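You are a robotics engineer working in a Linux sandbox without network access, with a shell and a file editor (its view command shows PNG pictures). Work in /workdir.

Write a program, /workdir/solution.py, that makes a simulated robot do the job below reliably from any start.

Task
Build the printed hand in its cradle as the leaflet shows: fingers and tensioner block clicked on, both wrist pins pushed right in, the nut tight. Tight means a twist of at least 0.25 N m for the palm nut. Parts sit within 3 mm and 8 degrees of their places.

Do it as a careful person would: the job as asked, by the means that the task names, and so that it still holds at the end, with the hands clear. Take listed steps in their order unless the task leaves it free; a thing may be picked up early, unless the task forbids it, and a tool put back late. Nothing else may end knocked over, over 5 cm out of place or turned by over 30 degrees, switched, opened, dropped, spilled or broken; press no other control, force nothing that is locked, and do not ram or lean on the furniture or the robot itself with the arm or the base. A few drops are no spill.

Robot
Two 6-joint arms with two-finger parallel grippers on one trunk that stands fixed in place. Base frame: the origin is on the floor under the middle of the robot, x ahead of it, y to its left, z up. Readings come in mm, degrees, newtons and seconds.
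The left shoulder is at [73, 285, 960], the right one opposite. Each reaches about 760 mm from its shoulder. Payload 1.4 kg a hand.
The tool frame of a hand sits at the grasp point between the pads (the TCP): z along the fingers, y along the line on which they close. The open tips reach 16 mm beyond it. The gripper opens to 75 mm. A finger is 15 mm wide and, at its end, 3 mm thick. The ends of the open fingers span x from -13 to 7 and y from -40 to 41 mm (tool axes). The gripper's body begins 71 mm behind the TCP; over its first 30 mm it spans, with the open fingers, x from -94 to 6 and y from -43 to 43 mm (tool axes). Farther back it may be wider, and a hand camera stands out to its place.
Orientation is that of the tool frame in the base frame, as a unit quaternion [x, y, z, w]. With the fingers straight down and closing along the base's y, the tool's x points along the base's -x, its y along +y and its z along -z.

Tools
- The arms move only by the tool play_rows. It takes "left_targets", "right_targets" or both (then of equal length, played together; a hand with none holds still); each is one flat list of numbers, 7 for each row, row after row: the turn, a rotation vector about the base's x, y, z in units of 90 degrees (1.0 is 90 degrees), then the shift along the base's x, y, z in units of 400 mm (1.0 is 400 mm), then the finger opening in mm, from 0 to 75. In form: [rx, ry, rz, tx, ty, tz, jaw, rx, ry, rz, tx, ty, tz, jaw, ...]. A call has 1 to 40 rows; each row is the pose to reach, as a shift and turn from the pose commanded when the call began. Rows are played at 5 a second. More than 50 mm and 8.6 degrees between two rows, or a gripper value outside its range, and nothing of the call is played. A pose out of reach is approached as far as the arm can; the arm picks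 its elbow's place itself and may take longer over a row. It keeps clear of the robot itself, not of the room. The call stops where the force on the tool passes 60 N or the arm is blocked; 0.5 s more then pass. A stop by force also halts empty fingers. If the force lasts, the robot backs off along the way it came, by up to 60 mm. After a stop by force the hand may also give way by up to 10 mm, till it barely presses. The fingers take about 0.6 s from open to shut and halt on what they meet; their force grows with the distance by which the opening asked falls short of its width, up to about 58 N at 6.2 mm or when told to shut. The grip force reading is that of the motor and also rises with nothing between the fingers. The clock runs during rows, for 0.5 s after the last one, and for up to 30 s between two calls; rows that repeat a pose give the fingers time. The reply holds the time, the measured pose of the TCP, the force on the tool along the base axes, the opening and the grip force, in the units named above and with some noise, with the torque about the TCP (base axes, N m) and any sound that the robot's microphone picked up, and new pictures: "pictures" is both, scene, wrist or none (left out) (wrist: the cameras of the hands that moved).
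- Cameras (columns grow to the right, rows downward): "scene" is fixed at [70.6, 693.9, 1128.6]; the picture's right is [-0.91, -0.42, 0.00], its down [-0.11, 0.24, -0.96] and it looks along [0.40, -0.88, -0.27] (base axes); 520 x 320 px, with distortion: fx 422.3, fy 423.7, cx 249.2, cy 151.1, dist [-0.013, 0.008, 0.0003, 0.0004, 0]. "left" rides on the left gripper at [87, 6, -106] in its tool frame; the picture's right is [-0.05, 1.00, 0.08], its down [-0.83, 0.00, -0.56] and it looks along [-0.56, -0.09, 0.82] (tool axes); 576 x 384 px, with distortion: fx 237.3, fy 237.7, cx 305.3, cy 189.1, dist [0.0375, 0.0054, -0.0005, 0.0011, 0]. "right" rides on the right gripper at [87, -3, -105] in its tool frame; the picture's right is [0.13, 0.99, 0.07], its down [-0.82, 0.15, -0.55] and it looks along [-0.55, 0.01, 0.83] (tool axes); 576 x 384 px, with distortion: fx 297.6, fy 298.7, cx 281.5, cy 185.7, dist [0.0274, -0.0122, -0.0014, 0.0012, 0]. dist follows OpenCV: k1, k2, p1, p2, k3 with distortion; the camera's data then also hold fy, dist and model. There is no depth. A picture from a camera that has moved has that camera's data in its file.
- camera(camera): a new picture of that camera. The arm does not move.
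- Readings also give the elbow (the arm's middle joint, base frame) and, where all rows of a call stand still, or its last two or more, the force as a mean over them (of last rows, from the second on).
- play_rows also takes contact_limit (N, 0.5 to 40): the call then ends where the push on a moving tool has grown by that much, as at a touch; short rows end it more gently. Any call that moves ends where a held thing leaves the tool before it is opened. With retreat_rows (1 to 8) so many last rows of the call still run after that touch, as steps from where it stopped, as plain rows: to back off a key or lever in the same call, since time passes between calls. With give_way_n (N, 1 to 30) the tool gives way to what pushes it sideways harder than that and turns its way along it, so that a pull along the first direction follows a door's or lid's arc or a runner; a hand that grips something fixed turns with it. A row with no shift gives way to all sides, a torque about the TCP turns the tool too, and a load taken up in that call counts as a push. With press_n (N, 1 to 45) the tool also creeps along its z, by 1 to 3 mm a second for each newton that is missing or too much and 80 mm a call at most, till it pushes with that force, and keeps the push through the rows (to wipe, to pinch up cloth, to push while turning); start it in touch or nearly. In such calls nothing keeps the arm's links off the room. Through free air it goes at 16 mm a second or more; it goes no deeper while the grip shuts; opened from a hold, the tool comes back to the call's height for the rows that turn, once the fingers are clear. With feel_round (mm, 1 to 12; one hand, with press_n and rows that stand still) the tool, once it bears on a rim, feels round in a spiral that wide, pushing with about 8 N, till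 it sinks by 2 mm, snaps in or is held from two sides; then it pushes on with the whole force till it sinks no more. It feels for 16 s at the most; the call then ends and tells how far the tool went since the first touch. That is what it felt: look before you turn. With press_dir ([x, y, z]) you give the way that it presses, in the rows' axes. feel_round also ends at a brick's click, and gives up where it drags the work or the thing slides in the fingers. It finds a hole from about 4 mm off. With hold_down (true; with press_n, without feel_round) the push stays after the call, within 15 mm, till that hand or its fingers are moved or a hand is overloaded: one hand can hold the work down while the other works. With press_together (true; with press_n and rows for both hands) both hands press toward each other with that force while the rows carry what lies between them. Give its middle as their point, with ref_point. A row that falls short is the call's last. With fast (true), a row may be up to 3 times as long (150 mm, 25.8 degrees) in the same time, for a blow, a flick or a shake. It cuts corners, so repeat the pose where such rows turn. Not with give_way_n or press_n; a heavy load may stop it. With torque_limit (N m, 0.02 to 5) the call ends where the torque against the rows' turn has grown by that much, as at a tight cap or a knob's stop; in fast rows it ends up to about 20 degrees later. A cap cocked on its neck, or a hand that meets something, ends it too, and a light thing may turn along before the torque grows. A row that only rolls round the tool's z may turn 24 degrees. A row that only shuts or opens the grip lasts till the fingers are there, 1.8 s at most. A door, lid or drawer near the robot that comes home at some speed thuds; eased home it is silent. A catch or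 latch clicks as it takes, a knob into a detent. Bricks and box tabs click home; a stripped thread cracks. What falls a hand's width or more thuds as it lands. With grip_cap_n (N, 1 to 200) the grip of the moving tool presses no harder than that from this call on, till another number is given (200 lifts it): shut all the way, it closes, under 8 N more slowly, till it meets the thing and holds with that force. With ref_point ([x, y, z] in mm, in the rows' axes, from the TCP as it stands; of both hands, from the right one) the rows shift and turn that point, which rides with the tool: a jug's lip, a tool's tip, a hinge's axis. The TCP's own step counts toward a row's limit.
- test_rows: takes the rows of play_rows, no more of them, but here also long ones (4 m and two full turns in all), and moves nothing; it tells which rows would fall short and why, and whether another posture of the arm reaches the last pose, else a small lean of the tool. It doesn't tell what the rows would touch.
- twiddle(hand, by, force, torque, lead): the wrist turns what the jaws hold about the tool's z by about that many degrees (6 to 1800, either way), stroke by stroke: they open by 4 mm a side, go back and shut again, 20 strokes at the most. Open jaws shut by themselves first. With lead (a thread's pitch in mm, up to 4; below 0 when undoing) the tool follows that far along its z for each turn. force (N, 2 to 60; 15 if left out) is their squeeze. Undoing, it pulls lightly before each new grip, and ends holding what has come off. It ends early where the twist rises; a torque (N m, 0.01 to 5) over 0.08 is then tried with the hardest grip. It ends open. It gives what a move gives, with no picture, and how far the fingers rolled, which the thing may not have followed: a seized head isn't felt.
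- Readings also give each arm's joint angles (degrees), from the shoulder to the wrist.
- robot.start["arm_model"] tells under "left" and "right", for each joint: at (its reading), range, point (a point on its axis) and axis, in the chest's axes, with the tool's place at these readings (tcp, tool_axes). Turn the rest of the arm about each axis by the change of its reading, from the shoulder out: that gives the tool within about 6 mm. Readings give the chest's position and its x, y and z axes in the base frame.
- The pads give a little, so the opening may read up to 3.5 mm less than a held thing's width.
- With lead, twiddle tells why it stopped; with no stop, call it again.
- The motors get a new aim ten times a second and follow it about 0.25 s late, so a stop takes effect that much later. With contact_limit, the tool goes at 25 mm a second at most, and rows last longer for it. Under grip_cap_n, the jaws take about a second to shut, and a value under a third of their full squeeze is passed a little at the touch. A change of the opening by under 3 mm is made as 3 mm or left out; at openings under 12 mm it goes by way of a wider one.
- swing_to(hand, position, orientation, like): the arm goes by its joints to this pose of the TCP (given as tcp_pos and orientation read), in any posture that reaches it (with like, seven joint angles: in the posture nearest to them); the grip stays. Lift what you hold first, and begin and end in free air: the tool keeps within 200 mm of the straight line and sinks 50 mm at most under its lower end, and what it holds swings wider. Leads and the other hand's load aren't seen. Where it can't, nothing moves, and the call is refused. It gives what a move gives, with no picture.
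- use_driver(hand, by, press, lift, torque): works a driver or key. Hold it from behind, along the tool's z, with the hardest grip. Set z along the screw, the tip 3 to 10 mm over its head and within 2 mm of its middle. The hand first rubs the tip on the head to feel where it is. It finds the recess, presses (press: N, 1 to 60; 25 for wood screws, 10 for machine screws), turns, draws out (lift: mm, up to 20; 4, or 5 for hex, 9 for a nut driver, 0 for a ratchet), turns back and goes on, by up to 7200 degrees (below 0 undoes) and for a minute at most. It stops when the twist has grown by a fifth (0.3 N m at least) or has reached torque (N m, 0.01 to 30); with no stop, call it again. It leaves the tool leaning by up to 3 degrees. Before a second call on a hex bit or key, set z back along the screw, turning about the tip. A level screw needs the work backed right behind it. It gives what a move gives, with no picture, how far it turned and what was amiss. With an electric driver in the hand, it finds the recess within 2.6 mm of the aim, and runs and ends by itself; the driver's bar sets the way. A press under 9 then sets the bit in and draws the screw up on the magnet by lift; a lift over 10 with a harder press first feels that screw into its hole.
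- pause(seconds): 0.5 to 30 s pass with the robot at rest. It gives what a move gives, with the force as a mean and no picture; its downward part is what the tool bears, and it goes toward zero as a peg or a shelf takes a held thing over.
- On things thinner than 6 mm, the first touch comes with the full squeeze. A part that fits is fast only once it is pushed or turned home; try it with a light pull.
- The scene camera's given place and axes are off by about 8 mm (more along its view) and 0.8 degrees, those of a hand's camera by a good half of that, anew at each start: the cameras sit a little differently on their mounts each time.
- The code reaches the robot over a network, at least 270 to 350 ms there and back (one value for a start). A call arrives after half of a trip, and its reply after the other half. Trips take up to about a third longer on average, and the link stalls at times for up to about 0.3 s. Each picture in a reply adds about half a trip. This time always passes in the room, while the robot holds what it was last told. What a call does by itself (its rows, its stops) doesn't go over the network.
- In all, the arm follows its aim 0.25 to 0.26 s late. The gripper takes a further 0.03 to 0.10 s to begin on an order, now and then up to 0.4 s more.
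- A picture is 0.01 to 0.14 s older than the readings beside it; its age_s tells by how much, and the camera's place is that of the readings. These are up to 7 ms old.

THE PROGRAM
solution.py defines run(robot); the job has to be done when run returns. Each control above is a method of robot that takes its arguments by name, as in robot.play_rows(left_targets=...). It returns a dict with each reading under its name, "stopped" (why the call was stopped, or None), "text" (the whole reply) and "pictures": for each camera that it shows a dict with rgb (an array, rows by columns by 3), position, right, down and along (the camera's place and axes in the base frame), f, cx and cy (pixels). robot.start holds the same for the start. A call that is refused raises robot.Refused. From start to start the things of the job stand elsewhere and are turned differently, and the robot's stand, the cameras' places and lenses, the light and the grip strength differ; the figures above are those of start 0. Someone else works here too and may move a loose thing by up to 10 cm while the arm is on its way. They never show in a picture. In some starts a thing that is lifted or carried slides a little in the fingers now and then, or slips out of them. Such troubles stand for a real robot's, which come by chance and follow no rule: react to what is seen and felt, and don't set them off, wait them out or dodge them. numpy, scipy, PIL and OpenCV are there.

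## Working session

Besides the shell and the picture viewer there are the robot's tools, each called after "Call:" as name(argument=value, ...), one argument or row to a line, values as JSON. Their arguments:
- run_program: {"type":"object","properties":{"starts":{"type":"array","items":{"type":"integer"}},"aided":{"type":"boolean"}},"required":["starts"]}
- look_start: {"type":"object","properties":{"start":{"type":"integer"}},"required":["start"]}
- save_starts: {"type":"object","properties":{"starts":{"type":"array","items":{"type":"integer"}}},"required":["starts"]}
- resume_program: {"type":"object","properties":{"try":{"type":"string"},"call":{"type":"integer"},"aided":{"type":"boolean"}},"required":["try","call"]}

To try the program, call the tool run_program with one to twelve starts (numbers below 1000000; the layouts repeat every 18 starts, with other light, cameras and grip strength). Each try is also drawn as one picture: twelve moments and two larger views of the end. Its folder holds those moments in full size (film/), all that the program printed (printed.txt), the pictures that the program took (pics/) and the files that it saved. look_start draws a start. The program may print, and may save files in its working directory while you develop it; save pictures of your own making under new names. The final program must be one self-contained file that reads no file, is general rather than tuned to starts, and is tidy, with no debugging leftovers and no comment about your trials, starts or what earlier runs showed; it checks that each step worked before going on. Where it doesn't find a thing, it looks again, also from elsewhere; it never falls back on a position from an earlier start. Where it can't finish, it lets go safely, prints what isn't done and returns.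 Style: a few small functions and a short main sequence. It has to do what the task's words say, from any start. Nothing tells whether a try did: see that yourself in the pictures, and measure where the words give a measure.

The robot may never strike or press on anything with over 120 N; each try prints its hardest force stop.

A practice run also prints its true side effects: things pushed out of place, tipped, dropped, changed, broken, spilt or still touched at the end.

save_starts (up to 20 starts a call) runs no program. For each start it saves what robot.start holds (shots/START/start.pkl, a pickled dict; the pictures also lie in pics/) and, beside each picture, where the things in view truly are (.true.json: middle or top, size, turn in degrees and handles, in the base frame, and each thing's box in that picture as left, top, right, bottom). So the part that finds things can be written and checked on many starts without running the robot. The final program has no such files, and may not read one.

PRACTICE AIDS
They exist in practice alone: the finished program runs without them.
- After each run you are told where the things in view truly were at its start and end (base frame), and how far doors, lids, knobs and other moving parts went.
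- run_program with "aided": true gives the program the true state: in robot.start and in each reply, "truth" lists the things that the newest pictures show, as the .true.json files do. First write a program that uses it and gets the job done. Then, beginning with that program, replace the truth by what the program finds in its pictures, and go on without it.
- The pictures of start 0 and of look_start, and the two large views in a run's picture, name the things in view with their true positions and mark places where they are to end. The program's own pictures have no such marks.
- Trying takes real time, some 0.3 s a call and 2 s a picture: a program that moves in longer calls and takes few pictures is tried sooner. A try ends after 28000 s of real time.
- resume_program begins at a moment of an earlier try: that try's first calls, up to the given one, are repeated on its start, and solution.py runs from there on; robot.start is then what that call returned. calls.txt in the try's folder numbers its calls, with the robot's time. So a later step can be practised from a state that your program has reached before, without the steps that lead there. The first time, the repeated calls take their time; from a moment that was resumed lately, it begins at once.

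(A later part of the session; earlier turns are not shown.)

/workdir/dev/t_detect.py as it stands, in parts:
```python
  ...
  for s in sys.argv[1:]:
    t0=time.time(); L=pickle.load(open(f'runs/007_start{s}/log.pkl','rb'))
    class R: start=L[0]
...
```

Call:
run_program(
  starts=[157,159,160,161,162,163,165,166,169,171,173,174],
  aided=true,
)

```text
start 157: the program ran to its end; ended at 1654 s after 920 calls; force stops 0; side effects: none; picture: runs/042_start157/film.png
truly, at the start (base frame, mm): printed palm middle [351.0, -94.0, 760.0], turned -90.0 degrees; tendon bar middle [355.0, -458.0, 749.0], turned -38.0 degrees; palm cover middle [548.0, -84.0, 747.0], turned 4.0 degrees; forearm cuff middle [532.0, 47.0, 768.0], turned -88.0 degrees; wrist pin middle [243.0, -324.0, 750.0], turned -164.0 degrees; wrist pin middle [245.0, -252.0, 750.0], turned 129.0 degrees; thumb link middle [516.0, -695.0, 751.0], turned 87.0 degrees; thumb tip middle [482.0, -123.0, 751.0], turned -75.0 degrees; finger link middle [394.0, -654.0, 751.0], turned 128.0 degrees; finger tip middle [306.0, 124.0, 751.0], turned -153.0 degrees; finger link middle [503.0, -596.0, 751.0], turned -89.0 degrees; finger tip middle [414.0, 15.0, 751.0], turned 52.0 degrees; finger link middle [251.0, -5.0, 751.0], turned -31.0 degrees; finger tip middle [473.0, -477.0, 751.0], turned 149.0 degrees; finger link middle [311.0, -504.0, 751.0], turned -96.0 degrees; finger tip middle [574.0, -188.0, 751.0], turned 0.0 degrees
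truly, at the end (base frame, mm): printed palm middle [444.0, -321.0, 780.0], turned -90.0 degrees; palm cover middle [433.0, -331.0, 787.0], turned -91.0 degrees; forearm cuff middle [354.0, -332.0, 788.0], turned -90.0 degrees; wrist pin middle [398.0, -368.0, 775.0], turned 160.0 degrees; finger link middle [508.0, -289.0, 771.0], turned -90.0 degrees; finger tip middle [545.0, -283.0, 771.0], turned -90.0 degrees; finger link middle [515.0, -317.0, 771.0], turned -90.0 degrees; finger tip middle [556.0, -315.0, 771.0], turned -90.0 degrees; finger link middle [512.0, -345.0, 771.0], turned -90.0 degrees; finger tip middle [550.0, -348.0, 771.0], turned -91.0 degrees; finger link middle [501.0, -373.0, 771.0], turned -89.0 degrees; finger tip middle [532.0, -379.0, 771.0], turned -89.0 degrees; palm nut middle [421.0, -331.0, 797.0], turned -165.0 degrees; tensioner block middle [346.0, -332.0, 811.0], turned 90.0 degrees; switch board middle [482.0, 725.0, 751.0], turned -93.0 degrees

start 159: the program ran to its end; ended at 2124 s after 1124 calls; force stops 0; side effects: none; picture: runs/042_start159/film.png
truly, at the start (base frame, mm): printed palm middle [298.0, -15.0, 754.0], turned -97.0 degrees; tendon bar middle [178.0, -252.0, 742.0], turned -121.0 degrees; palm cover middle [434.0, -4.0, 740.0], turned -112.0 degrees; forearm cuff middle [649.0, -1.0, 762.0], turned -116.0 degrees; wrist pin middle [311.0, 106.0, 743.0], turned -163.0 degrees; wrist pin middle [366.0, -520.0, 743.0], turned 146.0 degrees; thumb link middle [411.0, -544.0, 744.0], turned 82.0 degrees; thumb tip middle [345.0, -412.0, 744.0], turned -3.0 degrees; finger link middle [277.0, -518.0, 744.0], turned 46.0 degrees; finger tip middle [440.0, -461.0, 744.0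], turned -38.0 degrees; finger link middle [346.0, -605.0, 744.0], turned 38.0 degrees; finger tip middle [251.0, -570.0, 744.0], turned -110.0 degrees; finger link middle [361.0, 176.0, 744.0], turned 123.0 degrees; finger tip middle [183.0, -187.0, 744.0], turned -128.0 degrees; finger link middle [201.0, -482.0, 744.0], turned 80.0 degrees; finger tip middle [530.0, -236.0, 744.0], turned -14.0 degrees
truly, at the end (base frame, mm): printed palm middle [384.0, -283.0, 775.0], turned -92.0 degrees; palm cover middle [372.0, -293.0, 782.0], turned -92.0 degrees; wrist pin middle [334.0, -332.0, 769.0], turned -126.0 degrees; finger link middle [454.0, -251.0, 765.0], turned -92.0 degrees; finger tip middle [493.0, -246.0, 765.0], turned -91.0 degrees; finger link middle [460.0, -281.0, 765.0], turned -92.0 degrees; finger tip middle [504.0, -281.0, 765.0], turned -92.0 degrees; finger link middle [456.0, -311.0, 765.0], turned -92.0 degrees; finger tip middle [497.0, -315.0, 765.0], turned -92.0 degrees; finger link middle [444.0, -340.0, 765.0], turned -92.0 degrees; finger tip middle [476.0, -348.0, 765.0], turned -91.0 degrees; palm nut middle [360.0, -293.0, 793.0], turned 37.0 degrees

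start 160: the program ran to its end; ended at 2294 s after 1193 calls; force stops 0; side effects: none; picture: runs/042_start160/film.png
truly, at the start (base frame, mm): printed palm middle [345.0, -77.0, 751.0], turned 28.0 degrees; tendon bar middle [472.0, -455.0, 739.0], turned -171.0 degrees; palm cover middle [478.0, -139.0, 737.0], turned 143.0 degrees; forearm cuff middle [697.0, 34.0, 759.0], turned -148.0 degrees; wrist pin middle [557.0, -169.0, 740.0], turned -98.0 degrees; wrist pin middle [545.0, -483.0, 740.0], turned -88.0 degrees; thumb link middle [438.0, 125.0, 741.0], turned 163.0 degrees; thumb tip middle [287.0, -215.0, 741.0], turned 68.0 degrees; finger link middle [404.0, -546.0, 741.0], turned 86.0 degrees; finger tip middle [296.0, -771.0, 741.0], turned -109.0 degrees; finger link middle [522.0, 13.0, 741.0], turned -79.0 degrees; finger tip middle [365.0, -460.0, 741.0], turned 108.0 degrees; finger link middle [592.0, -111.0, 741.0], turned 159.0 degrees; finger tip middle [463.0, -715.0, 741.0], turned 149.0 degrees; finger link middle [531.0, 156.0, 741.0], turned -61.0 degrees; finger tip middle [292.0, -609.0, 741.0], turned -34.0 degrees
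truly, at the end (base frame, mm): printed palm middle [475.0, -334.0, 772.0], turned -94.0 degrees; palm cover middle [463.0, -344.0, 779.0], turned -95.0 degrees; forearm cuff middle [378.0, -338.0, 780.0], turned -94.0 degrees; wrist pin middle [421.0, -381.0, 766.0], turned -161.0 degrees; thumb link middle [490.0, -270.0, 762.0], turned -94.0 degrees; thumb tip middle [512.0, -250.0, 762.0], turned -94.0 degrees; finger link middle [546.0, -305.0, 762.0], turned -94.0 degrees; finger tip middle [586.0, -302.0, 762.0], turned -94.0 degrees; finger link middle [551.0, -335.0, 762.0], turned -95.0 degrees; finger tip middle [595.0, -337.0, 762.0], turned -94.0 degrees; finger link middle [546.0, -366.0, 762.0], turned -95.0 degrees; finger tip middle [586.0, -372.0, 762.0], turned -96.0 degrees; finger link middle [532.0, -394.0, 762.0], turned -94.0 degrees; finger tip middle [564.0, -403.0, 762.0], turned -95.0 degrees

start 161: the program ran to its end; ended at 2017 s after 1066 calls; force stops 0; side effects: none; picture: runs/042_start161/film.png
truly, at the start (base frame, mm): printed palm middle [586.0, 65.0, 755.0], turned 40.0 degrees; tendon bar middle [246.0, -390.0, 743.0], turned 97.0 degrees; palm cover middle [421.0, -118.0, 740.0], turned 127.0 degrees; forearm cuff middle [280.0, -106.0, 763.0], turned -105.0 degrees; wrist pin middle [239.0, -265.0, 744.0], turned 76.0 degrees; wrist pin middle [483.0, -686.0, 744.0], turned -93.0 degrees; thumb link middle [373.0, -13.0, 745.0], turned 165.0 degrees; thumb tip middle [453.0, -497.0, 745.0], turned -82.0 degrees; finger link middle [634.0, -505.0, 745.0], turned -123.0 degrees; finger tip middle [599.0, -441.0, 745.0], turned -160.0 degrees; finger link middle [444.0, -23.0, 745.0],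 turned -86.0 degrees; finger tip middle [480.0, 58.0, 745.0], turned 57.0 degrees; finger link middle [390.0, -557.0, 745.0], turned 103.0 degrees; finger tip middle [403.0, -620.0, 745.0], turned -177.0 degrees; finger link middle [576.0, -657.0, 745.0], turned -10.0 degrees; finger tip middle [474.0, -582.0, 745.0], turned 58.0 degrees
truly, at the end (base frame, mm): printed palm middle [451.0, -364.0, 776.0], turned -85.0 degrees; palm cover middle [440.0, -375.0, 783.0], turned -85.0 degrees; forearm cuff middle [356.0, -384.0, 784.0], turned -85.0 degrees; wrist pin middle [405.0, -419.0, 770.0], turned -129.0 degrees; thumb link middle [456.0, -299.0, 766.0], turned -86.0 degrees; thumb tip middle [475.0, -276.0, 766.0], turned -86.0 degrees; finger link middle [517.0, -325.0, 766.0], turned -86.0 degrees; finger tip middle [556.0, -316.0, 766.0], turned -87.0 degrees; finger link middle [527.0, -354.0, 766.0], turned -86.0 degrees; finger tip middle [570.0, -349.0, 766.0], turned -86.0 degrees; finger link middle [526.0, -385.0, 766.0], turned -86.0 degrees; finger tip middle [567.0, -384.0, 766.0], turned -87.0 degrees; finger link middle [517.0, -415.0, 766.0], turned -86.0 degrees; finger tip middle [550.0, -419.0, 766.0], turned -87.0 degrees; palm nut middle [428.0, -377.0, 794.0], turned -120.0 degrees; tensioner block middle [348.0, -385.0, 809.0], turned -84.0 degrees

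start 162: the program ran to its end; ended at 2128 s after 1100 calls; force stops 0; side effects: none; picture: runs/042_start162/film.png
truly, at the start (base frame, mm): printed palm middle [301.0, -70.0, 761.0], turned -76.0 degrees; tendon bar middle [381.0, -658.0, 750.0], turned -165.0 degrees; palm cover middle [454.0, -21.0, 747.0], turned -97.0 degrees; forearm cuff middle [618.0, 162.0, 769.0], turned -154.0 degrees; wrist pin middle [435.0, -423.0, 751.0], turned 164.0 degrees; wrist pin middle [496.0, -397.0, 751.0], turned -48.0 degrees; thumb link middle [323.0, 97.0, 751.0], turned 57.0 degrees; thumb tip middle [618.0, -189.0, 751.0], turned 121.0 degrees; finger link middle [539.0, -462.0, 751.0], turned -23.0 degrees; finger tip middle [487.0, 114.0, 751.0], turned 56.0 degrees; finger link middle [416.0, -121.0, 751.0], turned 94.0 degrees; finger tip middle [477.0, -737.0, 751.0], turned -156.0 degrees; finger link middle [306.0, -442.0, 751.0], turned 136.0 degrees; finger tip middle [282.0, -330.0, 751.0], turned 168.0 degrees; finger link middle [616.0, -106.0, 751.0], turned 17.0 degrees; finger tip middle [565.0, 11.0, 751.0], turned -27.0 degrees
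truly, at the end (base frame, mm): printed palm middle [486.0, -255.0, 782.0], turned -84.0 degrees; palm cover middle [476.0, -267.0, 789.0], turned -85.0 degrees; forearm cuff middle [394.0, -276.0, 790.0], turned -83.0 degrees; wrist pin middle [443.0, -310.0, 776.0], turned 112.0 degrees; thumb link middle [490.0, -192.0, 772.0], turned -85.0 degrees; thumb tip middle [508.0, -169.0, 772.0], turned -84.0 degrees; finger link middle [550.0, -216.0, 772.0], turned -84.0 degrees; finger tip middle [587.0, -206.0, 772.0], turned -84.0 degrees; finger link middle [560.0, -244.0, 772.0], turned -84.0 degrees; finger tip middle [602.0, -238.0, 772.0], turned -86.0 degrees; finger link middle [560.0, -274.0, 772.0], turned -85.0 degrees; finger tip middle [600.0, -272.0, 772.0], turned -85.0 degrees; finger link middle [552.0, -304.0, 772.0], turned -84.0 degrees; finger tip middle [584.0, -307.0, 772.0], turned -83.0 degrees; palm nut middle [464.0, -268.0, 800.0], turned 76.0 degrees; tensioner block middle [386.0, -277.0, 815.0], turned 97.0 degrees

start 163: the program ran to its end; ended at 2013 s after 1098 calls; force stops 0; side effects: none; picture: runs/042_start163/film.png
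truly, at the start (base frame, mm): printed palm middle [526.0, 55.0, 759.0], turned 24.0 degrees; tendon bar middle [325.0, -771.0, 749.0], turned -58.0 degrees; palm cover middle [404.0, -52.0, 746.0], turned 110.0 degrees; forearm cuff middle [261.0, -108.0, 766.0], turned -160.0 degrees; wrist pin middle [498.0, -200.0, 750.0], turned -92.0 degrees; wrist pin middle [574.0, -555.0, 750.0], turned -153.0 degrees; thumb link middle [294.0, -557.0, 750.0], turned 59.0 degrees; thumb tip middle [419.0, -398.0, 750.0], turned -61.0 degrees; finger link middle [490.0, -539.0, 750.0], turned -102.0 degrees; finger tip middle [334.0, -511.0, 750.0], turned 101.0 degrees; finger link middle [531.0, -105.0, 750.0], turned 21.0 degrees; finger tip middle [271.0, 54.0, 750.0], turned 104.0 degrees; finger link middle [571.0, -446.0, 750.0], turned 23.0 degrees; finger tip middle [223.0, -268.0, 750.0], turned 76.0 degrees; finger link middle [238.0, -629.0, 750.0], turned -89.0 degrees; finger tip middle [309.0, 128.0, 750.0], turned 14.0 degrees
truly, at the end (base frame, mm): printed palm middle [399.0, -276.0, 778.0], turned -84.0 degrees; tendon bar middle [401.0, -285.0, 771.0], turned -86.0 degrees; palm cover middle [390.0, -286.0, 784.0], turned -84.0 degrees; forearm cuff middle [317.0, -295.0, 785.0], turned -84.0 degrees; wrist pin middle [361.0, -324.0, 773.0], turned -151.0 degrees; thumb link middle [402.0, -219.0, 769.0], turned -84.0 degrees; thumb tip middle [418.0, -198.0, 769.0], turned -85.0 degrees; finger link middle [455.0, -240.0, 769.0], turned -84.0 degrees; finger tip middle [489.0, -232.0, 769.0], turned -85.0 degrees; finger link middle [464.0, -266.0, 769.0], turned -85.0 degrees; finger tip middle [502.0, -261.0, 769.0], turned -85.0 degrees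; finger link middle [464.0, -292.0, 769.0], turned -85.0 degrees; finger tip middle [500.0, -291.0, 769.0], turned -86.0 degrees; finger link middle [457.0, -319.0, 769.0], turned -84.0 degrees; finger tip middle [485.0, -322.0, 769.0], turned -85.0 degrees; palm nut middle [379.0, -287.0, 793.0], turned -62.0 degrees

start 165: the program ran to its end; ended at 2087 s after 1116 calls; force stops 0; side effects: none; picture: runs/042_start165/film.png
truly, at the start (base frame, mm): printed palm middle [234.0, -111.0, 749.0], turned -73.0 degrees; tendon bar middle [183.0, -349.0, 739.0], turned 5.0 degrees; palm cover middle [486.0, -70.0, 737.0], turned 0.0 degrees; forearm cuff middle [633.0, 9.0, 756.0], turned -120.0 degrees; wrist pin middle [226.0, 6.0, 740.0], turned 144.0 degrees; wrist pin middle [253.0, -571.0, 740.0], turned 69.0 degrees; thumb link middle [311.0, -198.0, 741.0], turned -160.0 degrees; thumb tip middle [282.0, -850.0, 741.0], turned -128.0 degrees; finger link middle [477.0, -618.0, 741.0], turned -165.0 degrees; finger tip middle [401.0, -579.0, 741.0], turned -160.0 degrees; finger link middle [442.0, -117.0, 741.0], turned -128.0 degrees; finger tip middle [140.0, -631.0, 741.0], turned -23.0 degrees; finger link middle [418.0, 48.0, 741.0], turned -34.0 degrees; finger tip middle [176.0, -756.0, 741.0], turned -79.0 degrees; finger link middle [292.0, 128.0, 741.0], turned -77.0 degrees; finger tip middle [535.0, -262.0, 741.0], turned 23.0 degrees
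truly, at the end (base frame, mm): printed palm middle [368.0, -344.0, 768.0], turned -95.0 degrees; palm cover middle [357.0, -353.0, 774.0], turned -95.0 degrees; forearm cuff middle [284.0, -348.0, 775.0], turned -94.0 degrees; wrist pin middle [326.0, -315.0, 763.0], turned 117.0 degrees; thumb link middle [381.0, -289.0, 759.0], turned -94.0 degrees; thumb tip middle [401.0, -272.0, 759.0], turned -95.0 degrees; finger link middle [430.0, -320.0, 759.0], turned -95.0 degrees; finger tip middle [464.0, -318.0, 759.0], turned -96.0 degrees; finger link middle [434.0, -346.0, 759.0], turned -95.0 degrees; finger tip middle [472.0, -348.0, 759.0], turned -96.0 degrees; finger link middle [429.0, -373.0, 759.0], turned -95.0 degrees; finger tip middle [464.0, -378.0, 759.0], turned -96.0 degrees; finger link middle [417.0, -397.0, 759.0], turned -95.0 degrees; finger tip middle [445.0, -405.0, 759.0], turned -95.0 degrees; palm nut middle [346.0, -352.0, 784.0], turned 125.0 degrees; tensioner block middle [276.0, -347.0, 797.0], turned -94.0 degrees

start 166: the program ran to its end; ended at 1940 s after 1053 calls; force stops 0; side effects: none; picture: runs/042_start166/film.png
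truly, at the start (base frame, mm): printed palm middle [334.0, -132.0, 751.0], turned -114.0 degrees; tendon bar middle [477.0, -723.0, 740.0], turned 11.0 degrees; palm cover middle [441.0, -150.0, 738.0], turned -167.0 degrees; forearm cuff middle [503.0, 75.0, 758.0], turned -28.0 degrees; wrist pin middle [249.0, -320.0, 741.0], turned -95.0 degrees; wrist pin middle [481.0, -540.0, 741.0], turned -86.0 degrees; thumb link middle [347.0, -648.0, 742.0], turned 29.0 degrees; thumb tip middle [396.0, -587.0, 742.0], turned -146.0 degrees; finger link middle [237.0, -588.0, 742.0], turned 119.0 degrees; finger tip middle [543.0, -458.0, 742.0], turned -100.0 degrees; finger link middle [486.0, -24.0, 742.0], turned 104.0 degrees; finger tip middle [262.0, -414.0, 742.0], turned -25.0 degrees; finger link middle [447.0, -539.0, 742.0], turned 170.0 degrees; finger tip middle [574.0, -234.0, 742.0], turned 152.0 degrees; finger link middle [542.0, -108.0, 742.0], turned -150.0 degrees; finger tip middle [464.0, -483.0, 742.0], turned -63.0 degrees
truly, at the end (base frame, mm): printed palm middle [444.0, -339.0, 771.0], turned -92.0 degrees; finger link middle [499.0, -393.0, 761.0], turned -92.0 degrees; finger tip middle [529.0, -400.0, 761.0], turned -91.0 degrees; switch board middle [521.0, 704.0, 742.0], turned -95.0 degrees

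start 169: the program ran to its end; ended at 2181 s after 1123 calls; force stops 0; side effects: none; picture: runs/042_start169/film.png
truly, at the start (base frame, mm): printed palm middle [414.0, 459.0, 764.0], turned 179.0 degrees; tendon bar middle [352.0, 36.0, 752.0], turned 95.0 degrees; palm cover middle [496.0, 575.0, 750.0], turned -6.0 degrees; forearm cuff middle [567.0, 650.0, 772.0], turned 78.0 degrees; wrist pin middle [443.0, 107.0, 753.0], turned 125.0 degrees; wrist pin middle [270.0, -13.0, 753.0], turned -49.0 degrees; thumb link middle [596.0, 154.0, 754.0], turned -89.0 degrees; thumb tip middle [391.0, 548.0, 754.0], turned 59.0 degrees; finger link middle [311.0, 553.0, 754.0], turned -124.0 degrees; finger tip middle [580.0, 84.0, 754.0], turned 154.0 degrees; finger link middle [289.0, -132.0, 754.0], turned -167.0 degrees; finger tip middle [294.0, 84.0, 754.0], turned 28.0 degrees; finger link middle [626.0, 247.0, 754.0], turned 33.0 degrees; finger tip middle [615.0, -30.0, 754.0], turned 42.0 degrees; finger link middle [270.0, 354.0, 754.0], turned 12.0 degrees; finger tip middle [636.0, 367.0, 754.0], turned -144.0 degrees
truly, at the end (base frame, mm): printed palm middle [462.0, 245.0, 785.0], turned -95.0 degrees; palm cover middle [449.0, 236.0, 792.0], turned -96.0 degrees; forearm cuff middle [366.0, 242.0, 793.0], turned -95.0 degrees; wrist pin middle [408.0, 200.0, 779.0], turned -26.0 degrees; wrist pin middle [415.0, 277.0, 779.0], turned -25.0 degrees; thumb link middle [478.0, 308.0, 775.0], turned -95.0 degrees; thumb tip middle [500.0, 327.0, 775.0], turned -95.0 degrees; finger link middle [533.0, 272.0, 775.0], turned -96.0 degrees; finger tip middle [572.0, 274.0, 775.0], turned -95.0 degrees; finger link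 middle [537.0, 242.0, 775.0], turned -95.0 degrees; finger tip middle [580.0, 240.0, 775.0], turned -95.0 degrees; finger link middle [531.0, 212.0, 775.0], turned -95.0 degrees; finger tip middle [571.0, 206.0, 775.0], turned -95.0 degrees; finger link middle [517.0, 184.0, 775.0], turned -96.0 degrees; finger tip middle [548.0, 175.0, 775.0], turned -95.0 degrees; palm nut middle [437.0, 237.0, 803.0], turned -103.0 degrees

start 171: the program ran to its end; ended at 2113 s after 1139 calls; force stops 0; side effects: none; picture: runs/042_start171/film.png
truly, at the start (base frame, mm): printed palm middle [366.0, -105.0, 765.0], turned 5.0 degrees; tendon bar middle [563.0, -69.0, 755.0], turned 132.0 degrees; palm cover middle [456.0, -137.0, 753.0], turned -80.0 degrees; forearm cuff middle [667.0, 8.0, 772.0], turned 1.0 degrees; wrist pin middle [396.0, -693.0, 756.0], turned 30.0 degrees; wrist pin middle [598.0, -440.0, 756.0], turned -96.0 degrees; thumb link middle [642.0, -145.0, 756.0], turned -34.0 degrees; thumb tip middle [424.0, -535.0, 756.0], turned 96.0 degrees; finger link middle [548.0, 78.0, 756.0], turned -24.0 degrees; finger tip middle [301.0, -529.0, 756.0], turned 94.0 degrees; finger link middle [500.0, -602.0, 756.0], turned -173.0 degrees; finger tip middle [373.0, -460.0, 756.0], turned -11.0 degrees; finger link middle [510.0, -147.0, 756.0], turned 15.0 degrees; finger tip middle [410.0, 10.0, 756.0], turned -51.0 degrees; finger link middle [487.0, -746.0, 756.0], turned 175.0 degrees; finger tip middle [526.0, -506.0, 756.0], turned 79.0 degrees
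truly, at the end (base frame, mm): printed palm middle [493.0, -325.0, 784.0], turned -92.0 degrees; tendon bar middle [494.0, -335.0, 777.0], turned 87.0 degrees; palm cover middle [483.0, -334.0, 790.0], turned -92.0 degrees; forearm cuff middle [409.0, -333.0, 791.0], turned -92.0 degrees; wrist pin middle [451.0, -298.0, 778.0], turned 61.0 degrees; wrist pin middle [448.0, -369.0, 779.0], turned 20.0 degrees; thumb link middle [504.0, -269.0, 775.0], turned -92.0 degrees; thumb tip middle [523.0, -251.0, 775.0], turned -93.0 degrees; finger link middle [554.0, -298.0, 775.0], turned -93.0 degrees; finger tip middle [588.0, -294.0, 775.0], turned -93.0 degrees; finger link middle [560.0, -324.0, 775.0], turned -92.0 degrees; finger tip middle [598.0, -323.0, 775.0], turned -93.0 degrees; finger link middle [556.0, -350.0, 775.0], turned -92.0 degrees; finger tip middle [592.0, -354.0, 775.0], turned -92.0 degrees; finger link middle [545.0, -376.0, 775.0], turned -93.0 degrees; finger tip middle [573.0, -382.0, 775.0], turned -92.0 degrees

start 173: the program ran to its end; ended at 4383 s after 2195 calls; force stops 4, the hardest at 69 N; side effects: none; picture: runs/042_start173/film.png
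truly, at the start (base frame, mm): printed palm middle [455.0, 415.0, 753.0], turned -83.0 degrees; tendon bar middle [308.0, -347.0, 743.0], turned 175.0 degrees; palm cover middle [646.0, 356.0, 740.0], turned 1.0 degrees; forearm cuff middle [615.0, 526.0, 761.0], turned -130.0 degrees; wrist pin middle [587.0, 41.0, 744.0], turned 164.0 degrees; wrist pin middle [460.0, -7.0, 744.0], turned -176.0 degrees; thumb link middle [452.0, -184.0, 744.0], turned 127.0 degrees; thumb tip middle [692.0, 251.0, 744.0], turned 155.0 degrees; finger link middle [462.0, 300.0, 744.0], turned 54.0 degrees; finger tip middle [549.0, -33.0, 744.0], turned -177.0 degrees; finger link middle [318.0, -200.0, 744.0], turned 51.0 degrees; finger tip middle [530.0, -150.0, 744.0], turned -62.0 degrees; finger link middle [460.0, -257.0, 744.0], turned 50.0 degrees; finger tip middle [380.0, 40.0, 744.0], turned 25.0 degrees; finger link middle [516.0, 560.0, 744.0], turned -19.0 degrees; finger tip middle [549.0, 384.0, 744.0], turned -22.0 degrees
truly, at the end (base frame, mm): printed palm middle [526.0, 156.0, 773.0], turned -97.0 degrees; palm cover middle [514.0, 147.0, 780.0], turned -98.0 degrees; forearm cuff middle [437.0, 156.0, 781.0], turned -96.0 degrees; wrist pin middle [484.0, 188.0, 768.0], turned 14.0 degrees; wrist pin middle [475.0, 114.0, 768.0], turned 7.0 degrees; thumb link middle [543.0, 214.0, 764.0], turned -98.0 degrees; thumb tip middle [565.0, 231.0, 764.0], turned -98.0 degrees; finger link middle [594.0, 179.0, 764.0], turned -98.0 degrees; finger tip middle [631.0, 179.0, 764.0], turned -97.0 degrees; finger link middle [597.0, 150.0, 764.0], turned -97.0 degrees; finger tip middle [638.0, 147.0, 764.0], turned -98.0 degrees; finger link middle [591.0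, 123.0, 764.0], turned -97.0 degrees; finger tip middle [628.0, 116.0, 764.0], turned -96.0 degrees; finger link middle [576.0, 97.0, 764.0], turned -98.0 degrees; finger tip middle [605.0, 86.0, 765.0], turned -101.0 degrees; palm nut middle [503.0, 148.0, 790.0], turned 68.0 degrees

start 174: the program ran to its end; ended at 4728 s after 2119 calls; force stops 0; side effects: none; picture: runs/042_start174/film.png
truly, at the start (base frame, mm): printed palm middle [616.0, 276.0, 762.0], turned 114.0 degrees; tendon bar middle [269.0, 106.0, 750.0], turned -91.0 degrees; palm cover middle [659.0, 153.0, 748.0], turned 32.0 degrees; forearm cuff middle [473.0, 92.0, 769.0], turned 77.0 degrees; wrist pin middle [338.0, 149.0, 751.0], turned 139.0 degrees; wrist pin middle [485.0, 292.0, 751.0], turned -105.0 degrees; thumb link middle [337.0, -488.0, 752.0], turned 167.0 degrees; thumb tip middle [453.0, -242.0, 752.0], turned 168.0 degrees; finger link middle [428.0, -438.0, 752.0], turned 111.0 degrees; finger tip middle [279.0, -208.0, 752.0], turned -170.0 degrees; finger link middle [285.0, -7.0, 752.0], turned -5.0 degrees; finger tip middle [298.0, -285.0, 752.0], turned 139.0 degrees; finger link middle [535.0, -326.0, 752.0], turned 146.0 degrees; finger tip middle [404.0, -504.0, 752.0], turned 14.0 degrees; finger link middle [395.0, -406.0, 752.0], turned -64.0 degrees; finger tip middle [478.0, -413.0, 752.0], turned -143.0 degrees
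truly, at the end (base frame, mm): printed palm middle [486.0, -100.0, 782.0], turned -84.0 degrees; palm cover middle [475.0, -112.0, 788.0], turned -84.0 degrees; forearm cuff middle [396.0, -120.0, 789.0], turned -84.0 degrees; wrist pin middle [443.0, -153.0, 776.0], turned -19.0 degrees; wrist pin middle [435.0, -77.0, 776.0], turned -145.0 degrees; thumb tip middle [507.0, -17.0, 772.0], turned -85.0 degrees; finger link middle [547.0, -62.0, 772.0], turned -85.0 degrees; finger tip middle [583.0, -53.0, 773.0], turned -85.0 degrees; finger link middle [557.0, -90.0, 772.0], turned -84.0 degrees; finger tip middle [598.0, -84.0, 772.0], turned -84.0 degrees; finger link middle [557.0, -119.0, 772.0], turned -84.0 degrees; finger tip middle [595.0, -117.0, 772.0], turned -84.0 degrees; finger link middle [548.0, -148.0, 772.0], turned -84.0 degrees; finger tip middle [579.0, -150.0, 772.0], turned -84.0 degrees; palm nut middle [464.0, -113.0, 799.0], turned -25.0 degrees; tensioner block middle [388.0, -121.0, 813.0], turned -83.0 degrees
```

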